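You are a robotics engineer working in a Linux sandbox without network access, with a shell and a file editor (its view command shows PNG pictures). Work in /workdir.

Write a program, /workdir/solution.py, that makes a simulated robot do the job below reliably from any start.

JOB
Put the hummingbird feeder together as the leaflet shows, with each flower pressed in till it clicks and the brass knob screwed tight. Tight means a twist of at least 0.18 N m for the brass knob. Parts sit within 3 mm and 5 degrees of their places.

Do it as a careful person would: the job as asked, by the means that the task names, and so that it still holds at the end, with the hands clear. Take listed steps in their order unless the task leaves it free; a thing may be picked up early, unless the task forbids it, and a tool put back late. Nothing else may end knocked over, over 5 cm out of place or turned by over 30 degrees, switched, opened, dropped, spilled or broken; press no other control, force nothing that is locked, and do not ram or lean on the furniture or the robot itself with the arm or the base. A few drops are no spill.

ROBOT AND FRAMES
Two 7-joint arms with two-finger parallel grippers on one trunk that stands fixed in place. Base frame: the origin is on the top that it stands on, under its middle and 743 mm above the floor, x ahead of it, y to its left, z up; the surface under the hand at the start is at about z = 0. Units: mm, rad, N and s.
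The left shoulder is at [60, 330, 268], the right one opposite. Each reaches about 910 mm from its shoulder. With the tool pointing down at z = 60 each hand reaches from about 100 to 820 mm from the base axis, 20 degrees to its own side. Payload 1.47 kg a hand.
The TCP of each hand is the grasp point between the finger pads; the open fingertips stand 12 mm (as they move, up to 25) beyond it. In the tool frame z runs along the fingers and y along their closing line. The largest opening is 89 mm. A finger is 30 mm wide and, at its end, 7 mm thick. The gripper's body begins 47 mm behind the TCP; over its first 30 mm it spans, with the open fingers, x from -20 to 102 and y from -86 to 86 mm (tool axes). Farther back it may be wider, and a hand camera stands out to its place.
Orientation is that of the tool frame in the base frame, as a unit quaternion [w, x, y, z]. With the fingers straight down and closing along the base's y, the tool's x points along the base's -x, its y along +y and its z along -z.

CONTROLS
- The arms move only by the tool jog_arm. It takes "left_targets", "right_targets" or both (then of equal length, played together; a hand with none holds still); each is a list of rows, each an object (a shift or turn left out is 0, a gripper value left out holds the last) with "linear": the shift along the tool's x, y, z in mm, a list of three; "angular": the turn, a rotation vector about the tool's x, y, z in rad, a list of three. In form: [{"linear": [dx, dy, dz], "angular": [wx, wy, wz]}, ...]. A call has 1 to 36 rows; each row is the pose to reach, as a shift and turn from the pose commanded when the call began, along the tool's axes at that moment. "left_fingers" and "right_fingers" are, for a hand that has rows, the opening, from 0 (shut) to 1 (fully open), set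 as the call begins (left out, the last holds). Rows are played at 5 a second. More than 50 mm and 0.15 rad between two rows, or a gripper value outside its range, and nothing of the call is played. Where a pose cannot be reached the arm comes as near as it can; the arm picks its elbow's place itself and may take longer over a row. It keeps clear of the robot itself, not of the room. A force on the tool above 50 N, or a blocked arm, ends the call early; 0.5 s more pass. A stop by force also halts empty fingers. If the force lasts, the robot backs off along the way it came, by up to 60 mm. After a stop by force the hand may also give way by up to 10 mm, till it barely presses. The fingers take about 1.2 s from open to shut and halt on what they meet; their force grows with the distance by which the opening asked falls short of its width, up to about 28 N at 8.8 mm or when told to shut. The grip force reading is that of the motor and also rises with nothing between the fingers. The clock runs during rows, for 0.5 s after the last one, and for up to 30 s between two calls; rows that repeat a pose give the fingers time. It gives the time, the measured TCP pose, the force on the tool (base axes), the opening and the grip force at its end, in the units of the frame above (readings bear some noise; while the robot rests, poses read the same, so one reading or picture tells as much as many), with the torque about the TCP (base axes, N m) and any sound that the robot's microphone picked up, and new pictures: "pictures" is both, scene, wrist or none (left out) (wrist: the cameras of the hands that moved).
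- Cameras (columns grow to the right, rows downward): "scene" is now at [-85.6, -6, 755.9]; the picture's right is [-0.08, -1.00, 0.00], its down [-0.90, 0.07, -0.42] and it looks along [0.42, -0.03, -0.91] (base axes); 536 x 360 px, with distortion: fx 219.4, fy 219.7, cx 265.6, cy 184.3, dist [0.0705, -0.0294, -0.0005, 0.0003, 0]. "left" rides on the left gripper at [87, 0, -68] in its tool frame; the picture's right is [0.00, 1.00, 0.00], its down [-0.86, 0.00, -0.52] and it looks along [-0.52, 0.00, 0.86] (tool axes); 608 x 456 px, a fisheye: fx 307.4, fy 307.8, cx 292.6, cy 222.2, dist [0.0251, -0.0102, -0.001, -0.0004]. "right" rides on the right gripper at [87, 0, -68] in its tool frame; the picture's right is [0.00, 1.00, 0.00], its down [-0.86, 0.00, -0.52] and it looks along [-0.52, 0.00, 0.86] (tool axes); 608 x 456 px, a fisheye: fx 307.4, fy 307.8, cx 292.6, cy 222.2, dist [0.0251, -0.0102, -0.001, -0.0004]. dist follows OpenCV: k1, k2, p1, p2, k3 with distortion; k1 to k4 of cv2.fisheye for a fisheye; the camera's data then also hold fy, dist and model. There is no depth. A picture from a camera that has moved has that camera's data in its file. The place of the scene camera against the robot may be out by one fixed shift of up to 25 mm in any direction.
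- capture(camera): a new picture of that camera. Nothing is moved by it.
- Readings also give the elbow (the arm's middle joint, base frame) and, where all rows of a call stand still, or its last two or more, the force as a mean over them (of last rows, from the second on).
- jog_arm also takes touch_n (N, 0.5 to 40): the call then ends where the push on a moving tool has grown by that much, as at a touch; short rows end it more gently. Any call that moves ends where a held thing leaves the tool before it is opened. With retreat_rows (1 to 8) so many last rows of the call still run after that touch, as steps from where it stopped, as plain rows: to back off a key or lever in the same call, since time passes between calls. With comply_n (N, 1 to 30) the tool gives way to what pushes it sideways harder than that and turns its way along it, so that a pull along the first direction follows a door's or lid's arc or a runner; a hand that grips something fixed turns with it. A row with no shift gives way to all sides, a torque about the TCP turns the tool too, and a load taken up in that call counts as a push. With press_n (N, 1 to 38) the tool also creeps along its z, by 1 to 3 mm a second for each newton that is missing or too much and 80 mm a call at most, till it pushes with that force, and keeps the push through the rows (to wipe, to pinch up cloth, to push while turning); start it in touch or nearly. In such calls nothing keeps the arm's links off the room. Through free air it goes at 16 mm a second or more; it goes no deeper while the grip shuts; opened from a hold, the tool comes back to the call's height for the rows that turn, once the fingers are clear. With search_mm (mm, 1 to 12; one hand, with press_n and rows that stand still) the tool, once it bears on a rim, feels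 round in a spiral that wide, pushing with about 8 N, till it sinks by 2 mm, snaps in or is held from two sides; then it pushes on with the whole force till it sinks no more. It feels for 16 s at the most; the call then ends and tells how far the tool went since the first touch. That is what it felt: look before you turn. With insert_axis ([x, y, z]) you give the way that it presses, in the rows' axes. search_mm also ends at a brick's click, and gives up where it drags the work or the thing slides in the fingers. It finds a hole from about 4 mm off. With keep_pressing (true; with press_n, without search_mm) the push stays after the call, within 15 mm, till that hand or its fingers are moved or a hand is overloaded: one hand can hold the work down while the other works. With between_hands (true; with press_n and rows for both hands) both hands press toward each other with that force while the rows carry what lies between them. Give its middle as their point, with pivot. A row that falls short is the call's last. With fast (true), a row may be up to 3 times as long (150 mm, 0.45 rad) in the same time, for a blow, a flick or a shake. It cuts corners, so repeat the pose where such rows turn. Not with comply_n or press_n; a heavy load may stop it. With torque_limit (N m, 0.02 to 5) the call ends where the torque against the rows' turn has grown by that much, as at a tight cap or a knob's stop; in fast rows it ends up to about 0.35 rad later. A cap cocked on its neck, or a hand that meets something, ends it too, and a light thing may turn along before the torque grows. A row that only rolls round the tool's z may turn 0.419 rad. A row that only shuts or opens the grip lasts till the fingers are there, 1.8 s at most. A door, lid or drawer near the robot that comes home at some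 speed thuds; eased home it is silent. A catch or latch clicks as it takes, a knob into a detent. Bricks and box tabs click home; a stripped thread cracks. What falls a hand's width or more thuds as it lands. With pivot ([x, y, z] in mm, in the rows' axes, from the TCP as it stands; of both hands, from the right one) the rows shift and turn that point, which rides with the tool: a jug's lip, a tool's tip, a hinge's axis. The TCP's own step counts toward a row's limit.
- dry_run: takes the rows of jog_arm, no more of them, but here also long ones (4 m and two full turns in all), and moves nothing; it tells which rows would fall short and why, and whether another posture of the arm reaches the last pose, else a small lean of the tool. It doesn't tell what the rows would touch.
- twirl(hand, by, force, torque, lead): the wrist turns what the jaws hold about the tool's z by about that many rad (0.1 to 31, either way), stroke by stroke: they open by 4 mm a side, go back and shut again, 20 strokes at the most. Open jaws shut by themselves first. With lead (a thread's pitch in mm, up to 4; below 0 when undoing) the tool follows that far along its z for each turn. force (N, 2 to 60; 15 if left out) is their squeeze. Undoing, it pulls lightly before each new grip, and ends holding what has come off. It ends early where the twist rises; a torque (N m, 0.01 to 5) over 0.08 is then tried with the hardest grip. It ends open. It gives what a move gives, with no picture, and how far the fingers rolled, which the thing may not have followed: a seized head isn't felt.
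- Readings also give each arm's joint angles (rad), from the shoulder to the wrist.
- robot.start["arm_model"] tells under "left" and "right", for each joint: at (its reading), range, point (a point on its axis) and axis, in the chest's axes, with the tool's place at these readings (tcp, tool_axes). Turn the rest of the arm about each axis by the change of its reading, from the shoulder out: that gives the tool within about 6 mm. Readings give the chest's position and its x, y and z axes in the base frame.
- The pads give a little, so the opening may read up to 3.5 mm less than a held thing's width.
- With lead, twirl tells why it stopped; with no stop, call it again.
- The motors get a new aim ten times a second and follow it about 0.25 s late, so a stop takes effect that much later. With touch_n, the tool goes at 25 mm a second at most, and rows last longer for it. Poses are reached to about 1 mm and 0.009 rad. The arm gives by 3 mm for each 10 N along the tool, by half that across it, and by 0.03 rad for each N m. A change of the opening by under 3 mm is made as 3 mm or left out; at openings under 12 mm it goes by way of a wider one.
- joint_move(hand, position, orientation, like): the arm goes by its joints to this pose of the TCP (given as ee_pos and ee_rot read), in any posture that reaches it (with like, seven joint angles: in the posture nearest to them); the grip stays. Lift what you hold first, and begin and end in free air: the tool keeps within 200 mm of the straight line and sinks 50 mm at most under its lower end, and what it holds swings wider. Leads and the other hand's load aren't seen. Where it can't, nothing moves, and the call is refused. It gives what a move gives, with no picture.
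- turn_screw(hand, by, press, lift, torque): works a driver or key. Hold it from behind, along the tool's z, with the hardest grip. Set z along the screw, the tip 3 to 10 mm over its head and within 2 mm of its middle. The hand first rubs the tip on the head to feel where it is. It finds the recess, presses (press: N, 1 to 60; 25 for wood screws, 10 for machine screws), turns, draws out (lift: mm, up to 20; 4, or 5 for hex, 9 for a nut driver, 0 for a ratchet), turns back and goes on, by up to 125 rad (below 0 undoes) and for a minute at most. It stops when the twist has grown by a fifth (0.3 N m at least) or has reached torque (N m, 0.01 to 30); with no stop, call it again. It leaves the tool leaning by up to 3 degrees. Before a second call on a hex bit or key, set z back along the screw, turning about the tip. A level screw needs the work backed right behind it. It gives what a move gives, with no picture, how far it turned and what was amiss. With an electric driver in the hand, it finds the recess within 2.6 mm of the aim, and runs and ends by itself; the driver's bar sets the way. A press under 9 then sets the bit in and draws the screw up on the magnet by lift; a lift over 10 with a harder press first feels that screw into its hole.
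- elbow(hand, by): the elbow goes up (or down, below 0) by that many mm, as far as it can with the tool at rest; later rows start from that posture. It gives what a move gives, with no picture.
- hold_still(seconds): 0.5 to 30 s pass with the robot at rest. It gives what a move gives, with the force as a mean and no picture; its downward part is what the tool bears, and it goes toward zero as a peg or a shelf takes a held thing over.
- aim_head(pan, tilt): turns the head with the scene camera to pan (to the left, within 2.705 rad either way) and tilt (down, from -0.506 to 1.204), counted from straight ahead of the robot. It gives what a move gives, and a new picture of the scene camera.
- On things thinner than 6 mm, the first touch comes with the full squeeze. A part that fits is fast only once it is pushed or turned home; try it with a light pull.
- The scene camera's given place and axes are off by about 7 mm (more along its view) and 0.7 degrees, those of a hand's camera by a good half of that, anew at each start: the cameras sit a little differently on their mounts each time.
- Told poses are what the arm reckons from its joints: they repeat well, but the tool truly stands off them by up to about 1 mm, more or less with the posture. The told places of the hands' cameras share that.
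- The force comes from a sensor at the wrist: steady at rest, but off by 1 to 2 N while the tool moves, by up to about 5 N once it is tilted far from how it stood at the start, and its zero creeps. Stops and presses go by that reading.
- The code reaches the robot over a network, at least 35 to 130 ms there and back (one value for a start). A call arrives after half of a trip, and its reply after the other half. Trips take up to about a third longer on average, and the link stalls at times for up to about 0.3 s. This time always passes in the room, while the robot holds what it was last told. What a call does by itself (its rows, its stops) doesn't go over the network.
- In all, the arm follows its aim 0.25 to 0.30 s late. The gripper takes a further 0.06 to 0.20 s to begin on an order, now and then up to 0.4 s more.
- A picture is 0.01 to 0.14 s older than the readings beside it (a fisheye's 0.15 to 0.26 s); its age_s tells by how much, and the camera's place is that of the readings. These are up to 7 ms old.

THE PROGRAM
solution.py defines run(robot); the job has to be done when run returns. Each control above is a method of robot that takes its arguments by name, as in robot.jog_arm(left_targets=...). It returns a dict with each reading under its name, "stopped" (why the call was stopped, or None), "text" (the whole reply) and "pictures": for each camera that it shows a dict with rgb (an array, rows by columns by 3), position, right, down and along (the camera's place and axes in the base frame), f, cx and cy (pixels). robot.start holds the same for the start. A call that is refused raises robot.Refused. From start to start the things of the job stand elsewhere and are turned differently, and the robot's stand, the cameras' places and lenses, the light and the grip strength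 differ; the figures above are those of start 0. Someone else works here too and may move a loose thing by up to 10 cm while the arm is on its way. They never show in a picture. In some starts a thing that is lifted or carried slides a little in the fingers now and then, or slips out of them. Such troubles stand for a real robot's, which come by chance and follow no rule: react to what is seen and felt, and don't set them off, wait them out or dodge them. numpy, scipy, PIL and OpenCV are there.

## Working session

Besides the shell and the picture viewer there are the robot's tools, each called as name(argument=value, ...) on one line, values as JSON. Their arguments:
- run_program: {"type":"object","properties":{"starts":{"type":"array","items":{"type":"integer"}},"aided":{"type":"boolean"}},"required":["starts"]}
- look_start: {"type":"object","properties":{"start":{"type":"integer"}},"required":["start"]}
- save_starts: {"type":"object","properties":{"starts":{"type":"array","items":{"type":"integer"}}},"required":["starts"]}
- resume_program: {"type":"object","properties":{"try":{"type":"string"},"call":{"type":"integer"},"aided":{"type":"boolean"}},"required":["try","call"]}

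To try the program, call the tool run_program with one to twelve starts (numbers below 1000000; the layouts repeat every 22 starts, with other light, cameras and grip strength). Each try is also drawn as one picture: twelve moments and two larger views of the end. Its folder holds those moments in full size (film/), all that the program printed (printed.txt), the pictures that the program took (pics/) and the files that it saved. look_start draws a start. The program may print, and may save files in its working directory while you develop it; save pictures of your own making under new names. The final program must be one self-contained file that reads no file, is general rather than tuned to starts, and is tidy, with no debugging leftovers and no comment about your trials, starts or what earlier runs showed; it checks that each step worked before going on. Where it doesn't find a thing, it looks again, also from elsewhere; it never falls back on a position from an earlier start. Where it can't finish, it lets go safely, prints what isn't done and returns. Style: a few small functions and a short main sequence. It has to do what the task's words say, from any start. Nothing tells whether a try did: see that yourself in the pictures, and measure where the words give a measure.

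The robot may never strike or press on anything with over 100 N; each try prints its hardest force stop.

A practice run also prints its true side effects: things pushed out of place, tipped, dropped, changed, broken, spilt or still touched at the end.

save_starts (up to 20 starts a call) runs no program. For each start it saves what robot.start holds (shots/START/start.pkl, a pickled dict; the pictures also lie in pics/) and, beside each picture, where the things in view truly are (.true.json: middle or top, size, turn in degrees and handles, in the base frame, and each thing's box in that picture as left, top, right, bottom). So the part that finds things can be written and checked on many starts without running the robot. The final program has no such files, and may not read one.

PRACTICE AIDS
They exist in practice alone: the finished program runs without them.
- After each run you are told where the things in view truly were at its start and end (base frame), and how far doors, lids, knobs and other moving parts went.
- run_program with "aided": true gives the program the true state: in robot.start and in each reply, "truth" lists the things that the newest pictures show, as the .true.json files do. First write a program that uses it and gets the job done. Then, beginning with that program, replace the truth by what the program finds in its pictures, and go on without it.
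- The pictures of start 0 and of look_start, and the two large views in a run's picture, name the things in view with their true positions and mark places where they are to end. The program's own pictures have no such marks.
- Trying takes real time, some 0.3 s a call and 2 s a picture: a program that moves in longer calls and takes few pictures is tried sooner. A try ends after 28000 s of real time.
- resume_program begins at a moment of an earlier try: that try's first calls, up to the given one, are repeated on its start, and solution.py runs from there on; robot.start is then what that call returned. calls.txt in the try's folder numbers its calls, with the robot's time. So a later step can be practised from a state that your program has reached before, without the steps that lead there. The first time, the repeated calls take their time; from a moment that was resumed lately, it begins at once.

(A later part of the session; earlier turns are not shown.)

```bash
cd /workdir && cat src/c_arm.py src/d_bench.py
```

```text
# ---------------------------------------------------------------- the arms

WRIST_REACH = (118, 634)
WRIST_BACK = 1.25       # how far the hand can bend back from the forearm
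SWING_RADII = ((0, 900), (0, 610), (0, 520), (270, 560), (0, 400), (380, 400), (250, 300))
NEVER = 1000            # cost of what cannot be done
MAST = [box((0, 0, 90), (72, 28, 20)), post((0, 0), 48, 0, 80), post((-10, 0), 38, 0, 800)]


def hand_balls(opening):
    """Balls (x, y, z, radius) in tool axes that fill the fingers, the hand and its camera."""
    y, tip = opening / 2, fingertip(opening)
    half = [(x, y + r, tip - back, r) for x in (-11.5, -4, 4, 11.5)
            for back, r in ((3.5, 3.5), (13, 4), (23, 4.5), (34, 5))]
    half += [(0, y + 8, tip - 28, 8), (0, y + 12, tip - 48, 14), (0, y + 27, -62, 16),
             (0, 28, -70, 24), (0, 20, -115, 38)]
    middle = [(0, 0, -70, 24), (90, 0, -72, 24), (60, 0, -105, 14), (-42, 0, -105, 22),
              (0, 0, -165, 45), (0, 0, -215, 45), (0, 0, -255, 48)]
    return np.vstack([half, np.array(half) * (1, -1, 1, 1), middle])


def steps_between(poses, step, turn):
    """How many rows a stretch takes, given evenly spaced poses along it."""
    change = np.diff(poses, axis=0) * (len(poses) - 1)
    return int(np.ceil(max(length(change[:, :3]).max() / step, length(change[:, 3:]).max() / turn)))


def line(start, goal, step):
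    goal = np.array(goal, float)
    goal[3] = start[3] + wrap(goal[3] - start[3])
    return list(np.linspace(start, goal, max(steps_between([start, goal], step, 0.13), 1) + 1)[1:])


class Arm:
    """One arm with its hand. Polar poses are (radius, bearing, z, yaw from the bearing, lean)."""

    def __init__(self, robot, name, side):
        self.robot, self.name, self.side = robot, name, side
        self.shoulder = np.array([60.0, 330 * side, 268])
        self.reading = robot.start
        self.mount = None
        self.grip = None
        self.clicked = False
        self.elbow_room = 500

    @property
    def pose(self):
        turn = Rotation.from_quat(np.roll(self.reading[self.name + "_ee_rot"], -1))
        yaw, pitch, _ = turn.as_euler("ZYX")
        return np.array([*self.reading[self.name + "_ee_pos"], yaw, -pitch])

    @property
    def opening(self):
        return self.reading[self.name + "_width"]

    @property
    def joints(self):
        return self.reading[self.name + "_joint angles"]

    @property
    def tangled(self):
        """Whether the upper arm or the wrist has turned over, or the wrist is at its stop."""
        _, _, upper_arm, _, forearm, bend, _ = self.joints
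        return abs(upper_arm) > 2.2 or abs(forearm) > 1.6 or bend < -1.6

    @property
    def solids(self):
        pose = self.pose
        hand = np.array([(0, 0, -30), (60, 0, -80), (0, 0, -110), (0, 0, -180), (0, 0, -240)])
        centres = np.vstack([pose[:3] + hand @ tool_axes(pose).T, self.forearm(pose[None])[1][0]])
        return [balls(centres, 75)]

    def to_polar(self, pose):
        x, y = np.moveaxis(pose[..., :2] - self.shoulder[:2], -1, 0)
        bearing = np.arctan2(y, x)
        return np.stack([np.hypot(x, y), bearing, pose[..., 2], wrap(pose[..., 3] - bearing),
                         pose[..., 4]], -1)

    def from_polar(self, polar):
        pose = np.array(polar, float)
        pose[..., 3] += pose[..., 1]
        pose[..., :2] = (self.shoulder + pose[..., :1] * level(pose[..., 1]))[..., :2]
        return pose

    def wound_polar(self):
        """The present polar pose, with the yaw counted the way the wrist is really wound."""
        polar, wrist = self.to_polar(self.pose), self.side * self.joints[6]
        polar[3] = wrist + wrap(polar[3] - wrist)
        return polar

    def forearm(self, poses):
        """How far each pose is within reach, and points along the forearm."""
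        along = tool_axes(poses)[..., 2]
        flange = poses[:, :3] - 247 * along
        inward = (self.shoulder - flange) * (1, 1, 0)
        wrist = flange + 76 * unit(inward - along * (inward * along).sum(-1, keepdims=True))
        span, way = length(wrist - self.shoulder)[:, None], unit(wrist - self.shoulder)
        ahead = np.clip((span ** 2 + 298 ** 2 - 351 ** 2) / (2 * span), -298, 298)
        across = unit(np.cross(np.cross(inward, UP), way))
        elbow = self.shoulder + ahead * way - np.sqrt(298 ** 2 - ahead ** 2) * across
        hand_dip, arm_dip = (np.arctan2(-v[:, 2], -(v * unit(inward)).sum(-1)) for v in (along, wrist - elbow))
        spare = np.minimum(span - WRIST_REACH[0], WRIST_REACH[1] - span)[:, 0]
        spare = np.minimum(spare, 100 * (hand_dip - arm_dip + WRIST_BACK))
        return spare, np.linspace(wrist, elbow, 6, axis=1)

    def gaps(self, poses, shape, solids):
        """The room left at each pose: in reach, beside the elbow, over the table, to each solid."""
        spare, forearm = self.forearm(poses)
        hand = poses[:, None, :3] + shape[:, :3] @ tool_axes(poses).transpose(0, 2, 1)
        points, radii = np.hstack([hand, forearm[:, :4]]), np.append(shape[:, 3], 4 * [58])
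        elbow = self.side * forearm[:, -1, 1] + 60 + 80 * np.cos(self.to_polar(poses)[:, 1])
        gaps = [np.where(spare < 0, spare, 8 + spare / 2),
                np.maximum(20 + (self.elbow_room - elbow) / 5, 1),
                (points[..., 2] - radii)[:, radii > 20].min(1),
                (post(self.shoulder, 66, 0, 330)(hand) - shape[:, 3]).min(1)]
        across = self.shoulder * (1, -1, 1)
        for solid in (*solids, post(across, 66, 0, 330), post(across, 100, 200, 620)):
            if solid(poses[:, :3]).min() < 150 or solid(points[:, -10:]).min() < 100:
                gaps.append((solid(points) - radii).min(1))
        return np.array(gaps)

    def route(self, goal, shape, solids, berths):
        """Rows that go up, swing round the shoulder and come down, clear of the solids and,
        where that is easy, of the berths. A load stays low for as long as it can."""
        start, goal, options = self.wound_polar(), self.to_polar(goal), []
        low = (0.75, 0.5, 0) if self.grip else (0,)
        for height, radii, share in product((90, 160, 230, 300, 360), SWING_RADII, low):
            up, over = np.clip([start, goal], (radii[0], -9, height, -9, -9), (radii[1], 9, 999, 9, 9))
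            up[4], over[4] = (lean if lean < 0.8 else 0.2 for lean in (up[4], over[4]))
            vias = [up, up + share * (over - up) * (1, 1, 0, 1, 1), over]
            rows = [self.from_polar(start)]
            for a, b in zip([start, *vias], [*vias, goal]):
                count = steps_between(self.from_polar(np.linspace(a, b, 9)), 32 if self.grip else 45, 0.135)
                rows.extend(self.from_polar(np.linspace(a, b, count + 1)[1:]))
            rows = np.array([*rows, rows[-1]])
            fine = np.linspace(rows[:-1], rows[1:], 2, endpoint=False, axis=1).reshape(-1, 5)
            gaps = np.vstack([self.gaps(fine, shape, solids), np.maximum(self.gaps(fine, shape, berths), 5)])
            wanted = np.min([gaps[:, end, None] + 0.15 * length(fine[:, :3] - fine[end, :3]) - 2
                             for end in (0, -1)], 0)
            lack = np.maximum(np.minimum(wanted, 25) - gaps, 0)
            cost = len(rows) - 10 * share + (lack * np.interp(gaps, (-5, 0, 10), (50, 6, 1))).max(1).sum()
            options.append((cost, list(rows[1:])))
            if not lack.any():
                break
        cost, rows = min(options, key=lambda option: option[0])
        return rows if cost < NEVER else []

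    def rows(self, poses):
        back = Rotation.from_quat(np.roll(self.reading[self.name + "_ee_rot"], -1)).inv()
        return {self.name + "_targets": [
            {"linear": back.apply(pose[:3] - self.reading[self.name + "_ee_pos"]).tolist(),
             "angular": (back * Rotation.from_matrix(tool_axes(pose))).as_rotvec().tolist()}
            for pose in poses]}

    def reaches(self, poses):
        """Whether the robot says that it can go through these poses."""
        return "fall short" not in self.robot.dry_run(**self.rows(poses))["text"]

    def play(self, poses, opening=None, **options):
        """Go through the poses. Only a move with options may stop early; tells whether it did."""
        fingers = {} if opening is None else {self.name + "_fingers": min(opening / OPEN, 1)}
        if fingers and len(poses) > 1:
            poses = [*poses, *[poses[-1]] * (int(abs(opening - self.opening) / 13) + 2 - len(poses))]
        for first in range(0, len(poses), 36):
            self.reading = self.robot.jog_arm(**self.rows(poses[first:first + 36]), **fingers, **options)
            self.clicked |= bool(re.search("heard.*(snap|click)", self.reading["text"]))
            if self.grip and self.opening < (4 if self.grip.rough else self.grip.kind.width - 5):
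                kind, self.grip = self.grip.kind, None
                raise Trouble(f"the {kind.name} slipped out of the fingers")
            if self.reading["stopped"]:
                if not options and "held thing left" not in self.reading["stopped"]:
                    raise Trouble(self.reading["stopped"])
                return True
        return False

    def move(self, goal, opening=None):
        self.play(line(self.pose, goal, 35) + [goal], opening)

    def feel(self, goal, step, force=3):
        """Go straight toward the goal, `step` a row; tells whether something was touched."""
        return self.play(line(self.pose, goal, step), touch_n=force)

    def press(self, force, **options):
        """Push straight down; with a search, tells whether a hole was found."""
        if abs(self.pose[4]) > 0.05:
            options["insert_axis"] = (-UP @ tool_axes(self.pose)).tolist()
        return self.play([self.pose] * (2 if "search_mm" in options else 6), press_n=force, **options)

    def raise_elbow(self):
        """Bring the elbow back to the top if it has strayed to the side."""
        stray = self.forearm(self.pose[None])[1][0, -1] - self.reading[self.name + "_elbow"]
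        if length(stray) > 80 and stray[2] > 5:
            self.reading = self.robot.elbow(hand=self.name, by=float(stray[2]))

    def untangle(self):
        """High above the table, bring the joints back to their plain posture."""
        bearing = np.clip(self.to_polar(self.pose)[1], -0.3, 0.3)
        pose = self.from_polar([400, bearing, 380, 0, 0.6])
        self.reading = self.robot.joint_move(
            hand=self.name, position=pose[:3].tolist(), like=[-self.side * bearing, -0.6, 0, 2.4, 0, 0.8, 0],
            orientation=np.roll(Rotation.from_matrix(tool_axes(pose)).as_quat(), 1).tolist())

    def fingers(self, opening):
        self.play([self.pose], opening)

    def look(self):
        picture = self.robot.capture(camera=self.name)["pictures"][self.name]
        return View(picture, self.pose, self.opening, np.zeros(6) if self.mount is None else self.mount)


# ---------------------------------------------------------------- what is known of the table

STEPS = (MOAT, BASIN, COVER, *6 * [FLOWER], KNOB)
# Polar poses of the left arm from which the table is looked over; the right arm's are mirrored.
LOOKOUTS = ((560, -0.45, 310, 0, 0.6), (410, -1.1, 305, 0.3, 0), (420, -0.6, 305, 0.3, 0.1),
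            (380, 0.15, 305, 0, 0.5), (230, 0.35, 305, 0.9, 0.45), (330, 0.8, 305, 0, 0.5))
TRAVEL_HEIGHT = 305
SURE = 0.28             # likeness from which a thing counts as seen


class Bench:
    def __init__(self, robot):
        self.arms = [Arm(robot, "left", 1), Arm(robot, "right", -1)]
        self.leaflet = None
        self.loose = []
        self.feeder = []
        self.tried = []
        self.clicks = 0
        self.tight = False
        self.span = (0, 0)
        self.surveys = 0
        self.stale = True

    @property
    def to_do(self):
        return () if self.tight else STEPS[max(len(self.feeder) - 1, 0):]

    @property
    def top(self):
        """The uppermost part on the rod."""
        return self.feeder[:4][-1]

    def other(self, arm):
        return self.arms[arm is self.arms[0]]

    def walls(self, points):
        """Beyond the shoulders and the outermost things, a wall may stand."""
        right, left = min(self.span[0], -395), max(self.span[1], 395)
        return 160 + np.minimum(points[..., 1] - right, left - points[..., 1])

    def solids(self, but=()):
        things = [thing for thing in self.loose + self.feeder if thing not in but]
        leaflet = [self.leaflet.solid] if self.leaflet else []
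        return [*MAST, self.walls, *leaflet, *(solid for thing in things for solid in thing.solids)]

    def in_the_open(self, arm, polars):
        """Those of these poses that are in reach and well clear of the walls."""
        poses = arm.from_polar(polars)
        return poses[arm.gaps(poses, hand_balls(OPEN), [lambda p: self.walls(p) - 30]).min(0) > 0]

    def route(self, arm, goal, opening=None):
        shape = arm.grip.shape if arm.grip else hand_balls(opening or arm.opening)
        berths = [post(foot.pose, 130, 100, ROD_TOP - 15) for foot in self.feeder[:1] if arm.grip]
        return arm.route(goal, shape, self.solids() + self.other(arm).solids, berths)

    def travel(self, arm, goal, opening=None):
        rows = self.route(arm, goal, opening)
        if not rows:
            raise Trouble(f"the {arm.name} hand has no clear way")
        for stretch in np.array_split([*rows, goal], 1 + len(rows) // 14):
            arm.play(stretch, opening)
            arm.raise_elbow()
            if length(arm.pose[:3] - stretch[-1, :3]) > 10:
                raise Trouble(f"the {arm.name} hand did not get where it was sent")

    def park(self, arm, places):
        """Take the arm to its own side, well away from these places."""
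        def crowding(poses):
            return np.maximum(430 - np.min([apart(poses, place) for place in places], 0), 0)

        polars = product((380, 300, 220), arm.side * np.arange(0.15, 1.6, 0.2), [TRAVEL_HEIGHT], [0], [0.3])
        poses = self.in_the_open(arm, list(polars))
        best = poses[np.argmin(crowding(poses) + 0.2 * length(poses[:, :3] - arm.pose[:3]))]
        if length(best[:3] - arm.pose[:3]) > 10:
            self.travel(arm, best)

    def look_round(self, arm):
        """Pictures of the arm's half of the table; from other poses each time."""
        self.park(self.other(arm), [(200, 0)])
        change = (0, 0.12, 0, -0.5, -0.1) * np.sin(2 * self.surveys * np.ones(5))
        views = []
        for pose in self.in_the_open(arm, (LOOKOUTS + change) * (1, arm.side, 1, arm.side, 1)):
            self.travel(arm, pose, OPEN)
            views.append(arm.look())
        if arm.mount is None:
            arm.mount = find_mount(views)
            for view in views:
                view.set_mount(arm.mount)
        return views

    def survey(self):
        """Look the whole table over and find everything anew."""
        for arm in self.arms:
            if arm.pose[2] < TRAVEL_HEIGHT - 10 and not self.surveys:
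                arm.move(raised(arm.pose, TRAVEL_HEIGHT - arm.pose[2]))
        views = [view for arm in self.arms for view in self.look_round(arm)]
        self.surveys += 1
        self.leaflet = find_leaflet(views) or self.leaflet
        if not self.leaflet:
            raise Trouble("the leaflet was not found")
        for view in views:
            view.hide(self.leaflet.corners)
        self.find_feeder(views)
        self.loose = []
        for colour in ("red", "green", "copper", "yellow", "wood"):
            count = sum(kind.colour == colour for kind in (HOLDER, *self.to_do))
            for thing, score in find(views, colour, count, self.feeder + self.loose):
                self.loose.append(thing)
                if score > SURE:
                    self.span = min(self.span[0], thing.pose[1]), max(self.span[1], thing.pose[1])
        for arm in self.arms:
            arm.elbow_room = max(500, 380 + abs(self.span[arm.side > 0]))
        self.stale = len(self.loose) <= len(self.to_do) and self.surveys < 2

    def find_feeder(self, views):
        if len(self.feeder) < 3:
            places = [foot.pose[:3] for foot, _ in find(views, "stone", 1, [])]
        else:
            places = patches(views, self.top.kind.colour, 75, self.top.kind.seat + 10)[:2]
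        for place in [thing.pose[:3].copy() for thing in self.feeder[:1]] + list(places):
            self.feeder = self.feeder or ways_to_lie(FOOT, place)
            if self.check_feeder(best_views(views, place), place):
                return
        raise Trouble("the feeder was not found")

    def check_feeder(self, views, place):
        """Note exactly where the feeder stands and what sits on it; tells whether it is about there."""
        top, score = recognise(self.top.kind, place, views, self.top.kind.seat)
        if len(self.feeder) < 4:
            added, clear = recognise(self.to_do[0], place, views, self.to_do[0].seat)
            if clear > SURE:
                self.feeder.append(added)
                top, score = added, clear
        if top.kind is not COVER:
            rod, clear = recognise(ROD, top.pose, views, ROD.seat, reach=6)
            if clear > 1.5 * SURE:
                top.pose[:2], score = rod.pose[:2], clear
        if score < 0.7 * SURE:
            return False
        for thing in self.feeder[:4]:
            thing.pose[:2] = top.pose[:2]
        if top.kind is COVER:
            before = self.filled
            self.top.pose[5], filled, seen = read_ports(self.top, views)
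            self.feeder[4:] = [Thing(FLOWER, np.append(port, (0, 0, 0)))
                               for port in self.ports[np.where(seen, filled, before)]]
        return True

    @property
    def ports(self):
        """The grip points of flowers that sit in the cover."""
        around = PORT_RADIUS * level(self.top.pose[5] + turns(6))
        return raised(self.top.pose[:3] * (1, 1, 0) + around, FLOWER.seat + FLOWER.grip)

    @property
    def filled(self):
        return np.array([any(apart(port, f.pose) < 25 for f in self.feeder[4:]) for port in self.ports])

    def seats(self, kind):
        """Where the grip point of the next thing of that kind may end."""
        if kind is FLOWER:
            return self.ports[~self.filled]
        return raised(self.top.pose[None, :3] * (1, 1, 0), kind.seat + kind.grip)
```

```bash
cd /workdir && cat src/a_shapes.py src/b_view.py
```

```text
"""Puts the hummingbird feeder together: moat, basin, cover, six flowers, brass knob.

Units are mm, rad and N, in the base frame.
A tool pose is (x, y, z, yaw, lean): yaw points to the camera's side of the hand, and lean
swings the fingers toward that side. The fingers always close along a level line.
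A thing's pose is (x, y, z, heading, tilt, spin): the point on its axis where it is gripped,
the way and the angle that its top is tipped, and its turn about its own axis.
"""
import re
from dataclasses import dataclass, replace
from functools import cached_property
from itertools import chain, islice, product

import cv2
import numpy as np
from scipy import ndimage, optimize
from scipy.spatial.transform import Rotation
from scipy.stats import qmc

PI = np.pi
UP = np.array([0.0, 0.0, 1.0])


class Trouble(Exception):
    """A step did not go as it should and has to be tried anew."""


# ---------------------------------------------------------------- geometry

def wrap(angle):
    return (angle + PI) % (2 * PI) - PI


def length(v):
    return np.linalg.norm(v, axis=-1)


def unit(v):
    return v / (length(v)[..., None] + 1e-9)


def level(angle):
    """Level unit vectors at these bearings."""
    return np.stack([np.cos(angle), np.sin(angle), np.zeros_like(angle)], -1)


def turns(count, period=2 * PI):
    return np.arange(count) * period / count


def apart(a, b):
    """Distance on the table's plane."""
    return length(np.asarray(a)[..., :2] - np.asarray(b)[..., :2])


def raised(pose, by):
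    pose = np.array(pose, float)
    pose[..., 2] += by
    return pose


def tool_axes(pose):
    yaw, lean = np.asarray(pose)[..., 3], np.asarray(pose)[..., 4, None]
    return np.stack([level(yaw) * np.cos(lean) + UP * np.sin(lean), level(yaw - PI / 2),
                     level(yaw) * np.sin(lean) - UP * np.cos(lean)], -1)


def backed(pose, by):
    """The tool pose drawn back along its fingers."""
    pose = np.array(pose, float)
    pose[..., :3] -= by * tool_axes(pose)[..., 2]
    return pose


def tool_at(point, offset, yaw, lean):
    """The tool pose that brings `offset` (tool axes) to `point`."""
    pose = np.array([0, 0, 0, yaw, lean], float)
    pose[:3] = point - tool_axes(pose) @ offset
    return pose


def thing_axes(pose):
    return Rotation.from_euler("ZYZ", pose[..., 3:]).as_matrix()


# A solid is a function that gives the distance of points from it, below zero inside.

def outside(*excess):
    return np.sqrt(sum(np.maximum(e, 0) ** 2 for e in excess)) + np.minimum(np.max(excess, 0), 0)


def box(centre, half, axes=np.eye(3)):
    return lambda points: outside(*np.moveaxis(abs((points - centre) @ axes) - half, -1, 0))


def post(centre, radius, bottom, top):
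    return lambda points: outside(apart(points, centre) - radius,
                                  np.maximum(points[..., 2] - top, bottom - points[..., 2]))


def balls(centres, radii):
    return lambda points: (length(points[..., None, :] - centres) - radii).min(-1)


# ---------------------------------------------------------------- the things of the job

ROD_TOP = 168
PORT_RADIUS = 50
COVER_PLATE = 129
FLOWER_TOP = 144.7


def petals(radius, angle):
    return radius * (1 - (radius > 12) * 0.16 * (1 - abs(np.cos(2.5 * angle))))


def oblong(radius, angle):
    return radius / np.maximum(abs(np.cos(angle)), abs(np.sin(angle)) / 1.6)


@dataclass(eq=False)
class Kind:
    """A shape, given as a (radius, height) profile that is swept round the axis."""
    name: str
    colour: str
    profile: list
    bulk: list              # (radius, top) of upright cylinders that enclose it
    grip: float = 0         # height at which the fingers take it
    width: float = 0        # its width there
    bite: float = 0         # how far below that the fingertips go
    seat: float = 0         # height of its underside in the finished feeder
    rests: tuple = (0,)     # tilts, in degrees, at which it can lie
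    period: float = 0       # spin after which it looks the same again; 0 if it is round
    outline: object = None  # radius as a function of the angle, if it is not round
    rings: tuple = ()       # further circles (height, radius) that show as edges

    @cached_property
    def mesh(self):
        """Surface points by profile point and angle, counted from the grip point."""
        radius, height = np.array(self.profile, float).T
        angle = turns(60)
        radius = self.outline(radius[:, None], angle) if self.outline else radius[:, None]
        return radius[..., None] * level(angle) + (height - self.grip)[:, None, None] * UP

    @cached_property
    def section(self):
        """The solid part of the profile, in cells of half a millimetre."""
        cells = np.zeros((400, 400), np.uint8)
        half = np.array(self.profile) * 2
        for side in (1, -1):
            cv2.fillPoly(cells, [np.int32(half * (side, 1) + (200, 10))], 1)
        return cv2.erode(cells, np.ones((5, 5))) > 0

    def contains(self, points):
        radius = length(points[..., :2])
        if self.outline:
            angle = np.arctan2(points[..., 1], points[..., 0])
            radius = radius ** 2 / (self.outline(radius, angle) + 1e-9)
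        row = np.clip(2 * (points[..., 2] + self.grip) + 10.5, 0, 399).astype(int)
        return self.section[row, np.clip(2 * radius + 200.5, 0, 399).astype(int)]

    def rest_height(self, tilt):
        """Height of the grip point over what it lies on."""
        radius, height = np.array(self.profile, float).T
        return (radius * abs(np.sin(tilt)) - (height - self.grip) * np.cos(tilt)).max()


FOOT = Kind("foot", "stone",
            [(0, 0), (73, 0), (75, 12), (71.5, 26), (58, 40), (34, 52), (10.5, 55), (10.5, 58),
             (3.6, 58), (3.6, ROD_TOP), (0, ROD_TOP)], [(77, 40), (55, 58), (5, ROD_TOP)])
ROD = Kind("rod", "yellow", [(3.6, 0), (3.6, 20), (3.6, 40), (0, 40)], [(5, 40)], seat=ROD_TOP - 40)
HOLDER = Kind("flower holder", "wood", [(0, 0), (55, 0), (55, 18), (0, 18)], [(88, 18)],
              period=PI, outline=oblong)
MOAT = Kind("ant moat", "copper",
            [(4, 0), (27, 0), (28, 19), (24.3, 19), (24.3, 3), (11, 3), (11, 34), (4, 34), (4, 1)],
            [(29, 20), (11, 34)], grip=30, width=20.5, bite=7, seat=58)
BASIN = Kind("basin", "green",
             [(4, 0), (68, 0), (71, 34), (67, 34), (67, 6), (10.2, 6), (10.2, 34), (4, 34), (4, 1)],
             [(72, 34)], grip=25, width=20.2, bite=11, seat=92)
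COVER = Kind("cover", "red",
             [(4, 0), (74.7, 0), (74.7, 9), (15, 9), (15, 34), (4, 34), (4, 1)],
             [(94, 9), (15, 34)], grip=24, width=29.6, bite=11, seat=120,
             rings=((7.5, 94), (7.5, 89.8)))
FLOWER = Kind("flower", "yellow",
              [(0, 0), (3.6, 0), (4.5, 2), (4.5, 9), (9.5, 9), (15, 17), (15, 24.2), (0, 24.2)],
              [(15, 25)], grip=21, width=28.7, bite=11.5, seat=120.5, rests=(0, 58, 180),
              period=2 * PI / 5, outline=petals, rings=((24.2, 4.3),))
KNOB = Kind("brass knob", "yellow",
            [(0, 0), (13.6, 0), (15.1, 14), (8, 14), (8, 20.5), (5, 23.2), (0, 25)],
            [(15, 25)], grip=9, width=29.2, bite=5.5, seat=154, rests=(0, 88, 137))
KINDS = (FOOT, HOLDER, COVER, BASIN, MOAT, FLOWER, KNOB)


@dataclass(eq=False)
class Thing:
    kind: Kind
    pose: np.ndarray

    @property
    def upright(self):
        return abs(self.pose[4]) < 0.2

    @property
    def tipped(self):
        return 0.2 <= self.pose[4] < 3

    @property
    def floor(self):
        """Height of its lowest point."""
        return self.pose[2] - self.kind.rest_height(self.pose[4])

    @property
    def middle(self):
        """The middle of the box around it."""
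        surface = self.kind.mesh.reshape(-1, 3) @ thing_axes(self.pose).T
        return self.pose[:3] + (surface.min(0) + surface.max(0)) / 2

    @property
    def solids(self):
        if self.kind is HOLDER:
            return [box(self.pose[:3], (55, 88, 18), thing_axes(self.pose))]
        bulk = self.kind.bulk
        if not self.upright:
            surface = self.kind.mesh @ thing_axes(self.pose).T
            bulk = [(length(surface[..., :2]).max(), np.ptp(surface[..., 2]))]
        return [post(self.pose, radius, self.floor, self.floor + top) for radius, top in bulk]


@dataclass
class Leaflet:
    """A tent of card; `foot` is the middle of its printed side's lower edge."""
    foot: np.ndarray
    facing: float

    @property
    def axes(self):
        """Toward the reader, to the reader's right, up."""
        return np.stack([level(self.facing), level(self.facing + PI / 2), UP], -1)

    @property
    def corners(self):
        local = [(x, y, z) for x, z in ((0, 0), (-135, 265), (-195, 0)) for y in (-213, 213)]
        return self.foot + np.array(local) @ self.axes.T

    def solid(self, points):
        x, y, z = np.moveaxis((points - self.foot) @ self.axes, -1, 0)
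        section = np.max([0.891 * x + 0.454 * z, -0.975 * (x + 195) + 0.22 * z, z - 267], 0)
        return outside(section, abs(y) - 212) - 4


# ---------------------------------------------------------------- pictures

OPEN = 88.8
CAMERA = np.array([87, 0, -68])
# Middle and spread of log(red / green) and log(green / blue), counted from the table's own.
TINTS = {"yellow": ((0.15, 1.15), (0.27, 0.72)), "copper": ((0.82, 0.72), (0.45, 0.36)),
         "red": ((1.1, 0), (0.62, 0.28)), "green": ((-0.27, -0.02), (0.14, 0.13)),
         "wood": ((0.17, 0.24), (0.11, 0.1)), "table": ((0, 0), (0.16, 0.2)),
         "stone": ((-0.06, -0.14), (0.14, 0.1))}


def fingertip(opening):
    """How far the fingertips stand beyond the TCP."""
    return np.interp(opening, (0, 18, 31, 44, 58, 71, OPEN), (24.4, 25.3, 25, 23.8, 21.6, 18.5, 12.3))


def blur(image, sigma):
    return cv2.GaussianBlur(np.float32(image), (0, 0), sigma)


class View:
    """A picture of a hand's camera. `mount` is how that camera sits off its told place:
    a shift and a turn about the TCP, both in tool axes."""

    def __init__(self, picture, tool, opening, mount):
        self.picture, self.tool, self.opening = picture, tool, opening
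        self.rgb = np.float32(picture["rgb"])
        self.set_mount(mount)

    def set_mount(self, mount):
        shift, turn = mount.reshape(2, 3) @ tool_axes(self.tool).T
        turn = Rotation.from_rotvec(turn).as_matrix()
        self.eye = self.tool[:3] + turn @ (self.picture["position"] - self.tool[:3]) + shift
        self.axes = turn @ np.column_stack([self.picture[way] for way in ("right", "down", "along")])

    def from_tool(self, points):
        return self.tool[:3] + points @ tool_axes(self.tool).T

    def project(self, points):
        lens, local = self.picture, (points - self.eye) @ self.axes
        aside = np.hypot(local[..., :1], local[..., 1:2]) + 1e-9
        angle = np.minimum(np.arctan2(aside, local[..., 2:]), 1.4)
        scale = angle * np.polyval([*lens["dist"][::-1], 1], angle ** 2) / aside
        return local[..., :2] * scale * (lens["f"], lens["fy"]) + (lens["cx"], lens["cy"])

    def sample(self, image, points):
        """The image's values where a two-dimensional array of points shows."""
        return cv2.remap(image, np.float32(self.project(points)), None, cv2.INTER_LINEAR)

    def shadow(self, points):
        """The pixels that a convex body with these corners hides."""
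        mask = np.zeros(self.rgb.shape[:2], np.uint8)
        pixels = np.int32(self.project(points.reshape(-1, 3)).round())
        return cv2.dilate(cv2.fillConvexPoly(mask, cv2.convexHull(pixels), 1), np.ones((7, 7))) > 0

    @cached_property
    def free(self):
        """One where the picture shows the room, zero where the hand or the lens's rim is."""
        row, column = np.indices(self.rgb.shape[:2])
        free = np.hypot(column - self.picture["cx"], row - self.picture["cy"]) < 330
        y, tip = self.opening / 2, fingertip(self.opening)
        finger = [(y, tip), (y + 8, tip), (y, tip - 55), (y + 15, tip - 55)]
        knuckle = [(y + 6, tip - 36), (y + 22, tip - 36), (y + 52, -62), (y, -62)]
        palm = [(0, -46), (70, -46), (0, -80), (70, -80)]
        for side, body in product((1, -1), (finger, knuckle, palm)):
            corners = np.array([(x, side * y, z) for x in (-15, 16) for y, z in body])
            free &= ~self.shadow(self.from_tool(corners))
        return np.float32(free)

    @cached_property
    def edges(self):
        """For each pixel, how clear an edge it is on, as a vector at twice the edge's angle."""
        light = self.rgb * (1 + (self.rgb / 255) ** 5)
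        slope_y, slope_x = np.gradient(blur(light, 0.7), axis=(0, 1))
        slope = (slope_y - 1j * slope_x) / (blur(light, 3) + 20)
        field = ((2.5 * slope - 1.5 * slope.mean(-1, keepdims=True)) ** 2).sum(-1)
        strength = np.sqrt(abs(field)) + 1e-9
        field /= strength * (blur(cv2.dilate(strength, np.ones((5, 5))), 1) + 0.1)
        return np.float32(np.dstack([field.real, field.imag, np.ones(field.shape)]))

    @cached_property
    def tint(self):
        tint = -np.diff(np.log(blur(self.rgb, 0.8) + 6))
        dull = (self.free > 0) & (abs(tint - (0.06, 0.1)) < (0.2, 0.3)).all(-1)
        return tint - np.median(tint[dull], 0)

    def colour(self, name):
        """How much each pixel is of that colour; stone is speckled, and sun bleaches pale things."""
        middle, spread = np.float32(TINTS[name])
        amount = np.clip(1.5 - length((self.tint - middle) / spread) ** 2, 0, 1)
        if name == "stone":
            speckle = blur(length(self.edges[..., :2]), 4) - length(blur(self.edges[..., :2], 4))
            amount *= np.clip(6 * speckle - 0.9, 0, 1)
        if name in ("yellow", "wood"):
            red, green = self.rgb[..., 0], self.rgb[..., 1]
            bleached = np.minimum((green - 215) / 15, (green + 14 - red) / 8)
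            amount = np.maximum(amount, np.minimum(bleached, 0.7))
        return amount

    def hide(self, corners):
        self.free[self.shadow(np.linspace(corners[:, None], corners, 6))] = 0

    def match(self, field, pieces):
        """How well each set of short lines (set, line, end, xyz) lies on edges, and its weight."""
        ends = self.project(pieces)
        middle = np.float32(ends.mean(2))
        way = (ends[:, :, 1] - ends[:, :, 0]) @ (1, 1j) + 1e-6
        weight = np.sqrt(abs(way))
        seen = cv2.remap(field, middle, None, cv2.INTER_LINEAR)
        agreement = (seen[..., :2] @ (1, -1j) * (way / abs(way)) ** 2).real
        return np.array([(weight * agreement).sum(1), (weight * seen[..., 2]).sum(1)])
```

```bash
cd /workdir && cat src/b2_fit.py src/b3_find.py; cat dev/build.sh dev/logwrap.py dev/t_plan.py dev/ed.py
```

```text
# ---------------------------------------------------------------- fitting shapes to pictures

SCATTER = np.vstack([np.zeros(6), 2 * qmc.Halton(6, scramble=False).random(240)[1:] - 1])
ROUNDS = ((1, 2.5), (0.45, 1.5), (0.2, 0.8), (0.08, 0.3))
FINGER_EDGES = ([(-13, 44.4, 11.3), (13, 44.4, 11.3)], [(-14.5, 44.4, 10), (-14.5, 44.4, -22)],
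                [(14.3, 46.5, 11.7), (14.3, 51.5, 11.7)], [(14.3, 52, 10), (14.3, 53.3, -25)])


def pieces_of(points):
    return np.stack([points[:-1], points[1:]], 1)


def find_mount(views):
    """Where the camera truly sits on the hand, from the outline of the open fingers."""
    half = np.vstack([pieces_of(np.linspace(*ends, 12)) for ends in FINGER_EDGES])
    fingers, view = np.vstack([half, half * (1, -1, 1)]), views[0]
    edges, shift = np.mean([v.edges for v in views], 0), np.zeros(3)
    for reach, sigma in ((12, 6), (6, 3), (3, 2), (1.5, 1)):
        tries, field = shift + reach * SCATTER[:, :3], blur(edges, sigma)
        total, weight = view.match(field, view.from_tool(fingers - tries[:, None, None]))
        shift = tries[np.argmax(total / weight)]

    def misfit(mount):
        moved, turn = fingers - mount[:3], mount[3:]
        total, weight = view.match(field, view.from_tool(moved - np.cross(turn, moved))[None])[:, 0]
        return 100 * turn @ turn - total / weight

    simplex = np.append(shift, (0, 0, 0)) + np.eye(7, 6) * np.repeat((0.7, 0.006), 3)
    return optimize.fmin(misfit, simplex[-1], initial_simplex=simplex, xtol=0.01, disp=False)


def outline(kind, eye):
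    """The rims and contours that show from `eye`, as short lines in the shape's own axes."""
    here, beside = kind.mesh, np.roll(kind.mesh, -1, 1)
    normal = unit(np.cross(beside[1:] - here[:-1], here[1:] - beside[:-1]))
    facing = ((eye - (here[1:] + beside[:-1]) / 2) * normal).sum(-1) > 0
    rim = (facing[1:] != facing[:-1]) | facing[1:] & ((normal[1:] * normal[:-1]).sum(-1) < 0.4)
    contours = np.stack([here[:-1], here[1:]], 2)[facing != np.roll(facing, 1, 1)]
    circle = level(np.linspace(0, 2 * PI, 41))
    pieces = np.vstack([np.stack([here[1:-1], beside[1:-1]], 2)[rim],
                        *(pieces_of(np.linspace(a, b, 2 + int(length(b - a) / 2))) for a, b in contours),
                        *(pieces_of(raised(r * circle, z - kind.grip)) for z, r in kind.rings)])
    middle = pieces.mean(1, keepdims=True)
    sight = middle + unit(eye - middle) * np.geomspace(2, 120, 24)[:, None]
    return pieces[~kind.contains(sight).any(1)]


def likeness(kind, poses, views, fields):
    """How well the views show that shape at each of these poses, which lie close together."""
    axes, sums = thing_axes(poses), 0
    for view, field in zip(views, fields):
        pieces = outline(kind, (view.eye - poses[0, :3]) @ axes[0])
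        placed = poses[:, None, :3] + pieces.reshape(-1, 3) @ axes.transpose(0, 2, 1)
        total, weight = view.match(field, placed.reshape(len(poses), -1, 2, 3))
        if kind is FLOWER and unit(view.eye - poses[0, :3]) @ axes[0, :, 2] > 0.2:
            red_eye = view.sample(view.tint, poses[None, :, :3] + 3.2 * axes[..., 2])[0, :, 0]
            total += weight * np.clip(red_eye - 0.36, -0.12, 0.08)
        sums = sums + np.array([total, weight])
    return sums[0] / (sums[1] + 15)


def fit(guesses, views, reach):
    """The best fit within `reach` (for each number of a pose) of the guesses, and its likeness."""
    for share, sigma in ROUNDS:
        fields = [blur(view.edges * view.free[..., None], sigma) for view in views]
        results = []
        for guess in guesses:
            tries = guess.pose + share * np.array(reach) * SCATTER[:, (0, 1, 4, 3, 5, 2)]
            scores = likeness(guess.kind, tries, views, fields)
            results.append((Thing(guess.kind, tries[scores.argmax()]), scores.max()))
        results.sort(key=lambda result: -result[1])
        guesses = [thing for thing, _ in results[:2 + len(results) // 4]]
    return results[0]


def ways_to_lie(kind, place, floor=0.0):
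    """Guesses for a thing that rests about there."""
    spins = turns(round(kind.period / 0.6), kind.period) if kind.period else [0]
    return [Thing(kind, np.array([*place[:2], floor + kind.rest_height(tilt), heading, tilt, spin]))
            for tilt in np.radians(kind.rests)
            for heading in turns(12 if 0 < tilt < PI else 1) for spin in spins]


# ---------------------------------------------------------------- finding things on the table

CELL = 4
GRID = np.mgrid[-40:960:CELL, -860:861:CELL, 0:1].reshape(3, 250, -1).transpose(1, 2, 0)
# The red pictures on the leaflet: middle (to the right, up the sheet), half width, half height.
LEAFLET_REDS = ((150, 69, 37, 37), (50, 98, 37, 21), (-52, 33, 50, 25), (-152, 77, 31, 16),
                (148, 222, 33, 17), (-52, 202, 21, 18))


def blend(views, points, measure):
    """What the views together show at these points; the near ones count most."""
    sums = 0
    for view in views:
        seen = view.sample(np.dstack([measure(view) * view.free, view.free]), points)
        sums = sums + seen * (400 / length(points - view.eye))[..., None] ** 4
    return sums[..., 0] / (sums[..., 1] + 0.03)


def disc_mean(image, inner, outer):
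    reach = int(outer / CELL)
    radius = CELL * np.hypot(*np.mgrid[-reach:reach + 1, -reach:reach + 1])
    disc = np.float32((radius >= inner) & (radius <= outer))
    return cv2.filter2D(image, -1, disc / disc.sum())


def patches(views, colour, radius, height, ground="table"):
    """Places of round patches of one colour on another, the clearest first."""
    points = GRID + height * UP
    own = blend(views, points, lambda view: view.colour(colour))
    around = disc_mean(blend(views, points, lambda view: view.colour(ground)), radius, radius + 45)
    clear = disc_mean(own, 0, radius) - disc_mean(own, 1.3 * radius, 1.3 * radius + 12)
    clear *= np.clip(3 * around - 0.3, 0, 1)
    peaks = (clear > 0.12) & (clear == ndimage.maximum_filter(clear, int(3 * radius / CELL)))
    return points[peaks][np.argsort(-clear[peaks])]


def best_views(views, place):
    ring = (place + 25 * level(turns(8)))[None]
    return sorted(views, key=lambda v: length(v.eye - place) * (3 - 2 * v.sample(v.free, ring).mean()))[:3]


def find_leaflet(views):
    right, up = np.mgrid[-200:201:12, 10:250:12].reshape(2, -1)
    red = np.any([np.hypot((right - a) / w, (up - b) / h) < 1 for a, b, w, h in LEAFLET_REDS], 0)
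    sheet = np.column_stack([-0.454 * up, right, 0.891 * up])
    tries = [Leaflet(disc * (1, 1, 0) + 31 * level(facing) - 150 * level(facing + PI / 2), facing)
             for disc in patches(views, "red", 37, 61)[:8] for facing in turns(48)]
    for reach in (25, 10, 4, 0) if tries else ():
        points = np.array([leaflet.foot + sheet @ leaflet.axes.T for leaflet in tries])
        seen = blend(views, points, lambda view: np.clip(3 * view.tint[..., 0] - 0.2, 0, 1))
        scores = seen[:, red].mean(1) - 2 * seen[:, ~red].mean(1)
        best = tries[scores.argmax()]
        tries = [Leaflet(best.foot + (x, y, 0), best.facing + turn / 200)
                 for x, y, turn in reach * SCATTER[:, :3]]
    return best if tries and scores.max() > 0.3 else None


def brassy(place, views):
    """Whether the yellow there is the knob's, which is redder than a flower's."""
    disc = place + np.array([4, 7, 10])[:, None, None] * level(turns(12))
    red, yellow = (blend(views, disc, lambda view: view.tint[..., i]) for i in (0, 1))
    clearest = yellow >= np.median(yellow)
    return np.median(red[clearest]) > 0.205 * max(np.median(yellow[clearest]), 0.6)


def recognise(kind, place, views, floor=0.0, reach=8):
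    """The thing of that kind that rests about there, and its likeness."""
    return fit(ways_to_lie(kind, place, floor), views, (reach, reach, 0, 0.25, 0, 0.3))


def find(views, colour, count, known):
    """Up to `count` things of one colour that stand on the table, other than the known ones,
    each with its likeness."""
    kind, found = next(kind for kind in KINDS if kind.colour == colour), []
    radius, top = kind.bulk[0]
    for place in patches(views, colour, min(radius, 80), min(top, 30) * 0.75):
        if len(found) < count and all(apart(place, thing.pose) > 0.6 * thing.kind.bulk[0][0] + 14
                                      for thing in known + [t for t, _ in found]):
            near = best_views(views, place)
            if colour == "yellow":
                kind = KNOB if brassy(place, near) else FLOWER
            thing, score = recognise(kind, place, near, reach=6 + radius / 10)
            if score > 0.17:
                found.append((thing, score))
    return found


def read_ports(cover, views):
    """The cover's turn, and for each port whether it shows a flower and whether it shows at all."""
    ports = cover.pose[:3] * (1, 1, 0) + PORT_RADIUS * level(cover.pose[5] - PI / 6 + turns(720))
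    petals = raised(ports[:, None] + 9 * level(turns(12)), FLOWER_TOP)
    seen = blend(views, petals, lambda view: view.free).mean(1)
    filled = blend(views, petals, lambda view: view.colour("yellow")).mean(1) > 0.3 * seen
    circle = pieces_of(level(np.linspace(0, 2 * PI, 25)))
    eye, hole = raised(4.3 * circle, FLOWER_TOP), raised(4.8 * circle, COVER_PLATE)
    pieces = ports[:, None, None] + np.where(filled[:, None, None, None], eye, hole)
    clear = sum(view.match(blur(view.edges * view.free[..., None], 1), pieces)[0] for view in views)
    best = np.argmax(clear.reshape(6, -1).sum(0))
    return cover.pose[5] - PI / 6 + turns(720)[best], filled[best::120], seen[best::120] > 0.5


#!/bin/bash
cd /workdir
cat src/a_shapes.py src/b_view.py src/b2_fit.py src/b3_find.py src/c_arm.py src/d_bench.py src/e_plan.py src/f_task.py "$@" > solution.py
python -c "import ast;ast.parse(open('solution.py').read())" && wc -l solution.py


# ======== development logging (not part of the final program)
import pickle, time, traceback
np.set_printoptions(precision=2, suppress=True, linewidth=200)
_L = dict(t=0.0, calls=[], views=[], n=0, truth=None, pic=0)
_F = open('dev.txt', 'w'); _print = print; _T0 = time.time(); _troubles = []
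def note(*a): _print('%6.1f #%d' % (_L['t'], _L['n']), *a, flush=True, file=_F)
def print(s):
    note(s); _print('%d: %s' % (_L['t'], s[:110])); _troubles.append(s)
    if len(_troubles) > 5: raise RuntimeError('too many troubles')
class _Proxy:
    def __init__(s, r): s.r = r; s.start = r.start; s.Refused = r.Refused
    def __getattr__(s, name):
        f = getattr(s.r, name)
        def call(**k):
            if _L['t'] > 1300 or _L['n'] > 900 or time.time() - _T0 > 3000: raise RuntimeError('time guard')
            r = f(**k); _L['n'] += 1
            _L['t'] = r.get('clock', _L['t'])
            if r.get('pictures'): _L['truth'] = r.get('truth')
            h = k.get('hand') or ('left' if 'left_targets' in k else 'right')
            opts = {a: b for a, b in k.items() if 'targets' not in a}
            _L['calls'].append((name, h, opts, {a: b for a, b in r.items() if a not in ('pictures',)}))
            if name == 'elbow': note('   . elbow', k, _L['calls'][-2][3].get(h + '_elbow'), r[h + '_elbow'], r['stopped'])
            if name in ('jog_arm', 'twirl'):
                extra = [l for l in r['text'].splitlines() if not re.match(r'(left|right|chest|clock|head )', l)]
                o = ' '.join('%s=%s' % (a.replace(h + '_', ''), np.round(b, 2)) for a, b in opts.items() if a not in ('hand', 'insert_axis'))
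                note('   .', h[0], name[:3], len(k.get(h + '_targets', [])), o, np.array(r[h + '_ee_pos']), 'F', np.array(r[h + '_force']), 'w', r[h + '_width'], ' | '.join(extra)[:200])
            elif name == 'dry_run' and 'fall short' in r['text']: note('   . dry:', r['text'][:150].replace('\n', ' '))
            return r
        return call
def _wrap(owner, name, after):
    d = owner if isinstance(owner, dict) else None
    f = d[name] if d else getattr(owner, name)
    def g(*a, **k):
        r = f(*a, **k)
        try: after(r, *a, **k)
        except Exception as e: note('LOG ERROR', name, repr(e))
        return r
    if d: d[name] = g
    else: setattr(owner, name, g)
_NAMES = {'rod': 'feeder foot', 'foot': 'feeder foot', 'ant moat': 'ant moat', 'basin': 'nectar basin', 'cover': 'feeder cover', 'flower': 'feeder flower', 'brass knob': 'brass knob', 'flower holder': 'flower holder'}
def _true(t):
    c = [x for x in (_L['truth'] or []) if x['name'] == _NAMES[t.kind.name]]
    if not c: return ''
    x = min(c, key=lambda x: apart(x['centre'], t.pose))
    return 'TRUE %s tilt %s yaw %s' % (x['centre'], x.get('tilt'), x.get('yaw'))
def _fit(r, guesses, views, reach):
    note('  fit', r[0].kind.name, r[0].pose, '%.2f' % r[1], 'v', [getattr(v, 'no', -1) for v in views], _true(r[0]))
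def _look(v, arm):
    v.no = len(_L['views'])
    _L['views'].append(dict(pic={a: b for a, b in v.picture.items() if a != 'rgb'}, png=cv2.imencode('.png', v.picture['rgb'])[1], q=v.tool, w=v.opening, hand=arm.name, truth=_L['truth'], n=_L['n'], t=_L['t'], mount=arm.mount,
                            held=arm.grip and (arm.grip.kind.name, arm.grip.offset.copy(), arm.grip.righted)))
def _plan(r, bench, thing):
    g, goal, laid = r
    note('PLAN', thing.kind.name, thing.pose, g.arm.name, g.arm.to_polar(g.pose), 'off', g.offset, '->', g.arm.to_polar(goal), 'RELAY' if laid else '')
_wrap(globals(), 'fit', _fit); _wrap(Arm, 'look', _look); _wrap(globals(), 'plan_for', _plan)
_wrap(globals(), 'take', lambda r, b, t, g: note('TOOK', t.kind.name, 'off', g.offset))
_wrap(globals(), 'find_seat', lambda r, b, a, g: note('SEAT goal', r))
_wrap(globals(), 'install', lambda r, b, a, g: note('INSTALLED', b.feeder[-1].kind.name))
_wrap(Bench, 'survey', lambda r, b: note('SURVEY', b.leaflet, [a.mount for a in b.arms]))
_run = run
def run(robot):
    try:
        p = _Proxy(robot); _run(p)
        r = p.capture(camera='scene')
    except Exception: note(traceback.format_exc()); _print(traceback.format_exc()[-400:])
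    finally: _print('real %d s' % (time.time() - _T0)); pickle.dump(_L, open('log.pkl', 'wb'))
exec(open('/workdir/dev/env.py').read())
def all_truth(s):
    T={}
    for f in glob.glob(f'shots/{s}/pics/*.true.json'):
        j=json.load(open(f));j=j['things'] if isinstance(j,dict) else j
        for t in j:T[str(t['centre'])]=t
    if s in STARTS: T={str(t['centre']):t for e in log(s)['log'][:10] for t in e['truth']}
    return list(T.values())
class R:
    def __init__(s,n): s.start=pickle.load(open(f'shots/{n}/start.pkl','rb'))
    def dry_run(s,**k): return dict(text='')
def bench_of(s):
    T,leaf=from_truth(all_truth(s));b=Bench(R(s));b.leaflet=leaf;b.feeder=[t for t in T if t.kind is FOOT];b.loose=[t for t in T if t.kind is not FOOT]
    for t in b.loose:
        if .5<t.pose[4]<2:t.pose[:4]={2:(331.5,215,14.5,1.91),10:(428.5,310,14.5,6.2),12:(92.4,-64.7,14.5,5.19)}[s]
    b.park=lambda *a:0;Y=[t.pose[1] for t in T];b.span=min(Y),max(Y)
    for arm in b.arms: arm.elbow_room = max(500, 380 + abs(b.span[arm.side > 0]))
    return b
if __name__=='__main__':
  for s in map(int,sys.argv[1:]):
    b=bench_of(s);o='';t0=time.time()
    if not b.feeder: print(s,'no foot');continue
    for k in STEPS:
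        c=[t for t in b.loose if t.kind is k]
        if not c:
            o+='[no %s] '%k.name
            if k in(MOAT,BASIN,COVER):b.feeder.append(Thing(k,np.array([*b.seats(k)[0],0,0,0])))
            continue
        t=min(c,key=lambda t:(not t.upright,apart(t.pose,b.top.pose)))
        for n in range(4):
            try:g,goal,laid=plan_for(b,t)
            except Trouble as e:o+='!!FAIL %s %s'%(k.name,t.pose[:2]);b.loose.remove(t);break
            P=g.arm.to_polar(g.pose);Q=g.arm.to_polar(goal);b.loose.remove(t);D=direct_plans(b,t,[t])
            if laid or abs(P[4])>.3 or g.cost>25 or not t.upright: o+='\n   %s%.0f@%d,%d %s r%d y%.1f l%.2f c%.0f/%.0f %s -> r%d y%.1f l%.2f %s '%(k.name,np.degrees(t.pose[4]),*t.pose[:2],g.arm.name[0],P[0],P[3],P[4],g.cost,D[0][0] if D else -1,g.offset[::2].round(),Q[0],Q[3],Q[4],'RELAY %s'%laid.pose[:2] if laid else '')
            else:o+='%s%.0f '%(g.arm.name[0],D[0][0])
            if laid:b.loose.append(laid);t=laid
            else:b.feeder.append(Thing(k,np.array([*(goal[:3]+tool_axes(goal)@g.offset),0,0,0])));break
    print(s,'%.0fs'%(time.time()-t0),o)
def ed(f,*pairs):
    p='/workdir/'+f;s=open(p).read()
    for a,b in zip(pairs[::2],pairs[1::2]):
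        if isinstance(a,tuple):
            i=s.index(a[0]);j=s.index(a[1],i+1) if a[1] else len(s);s=s[:i]+b+s[j:]
        else:
            assert s.count(a)==1,(f,a,s.count(a));s=s.replace(a,b)
    open(p,'w').write(s)
```

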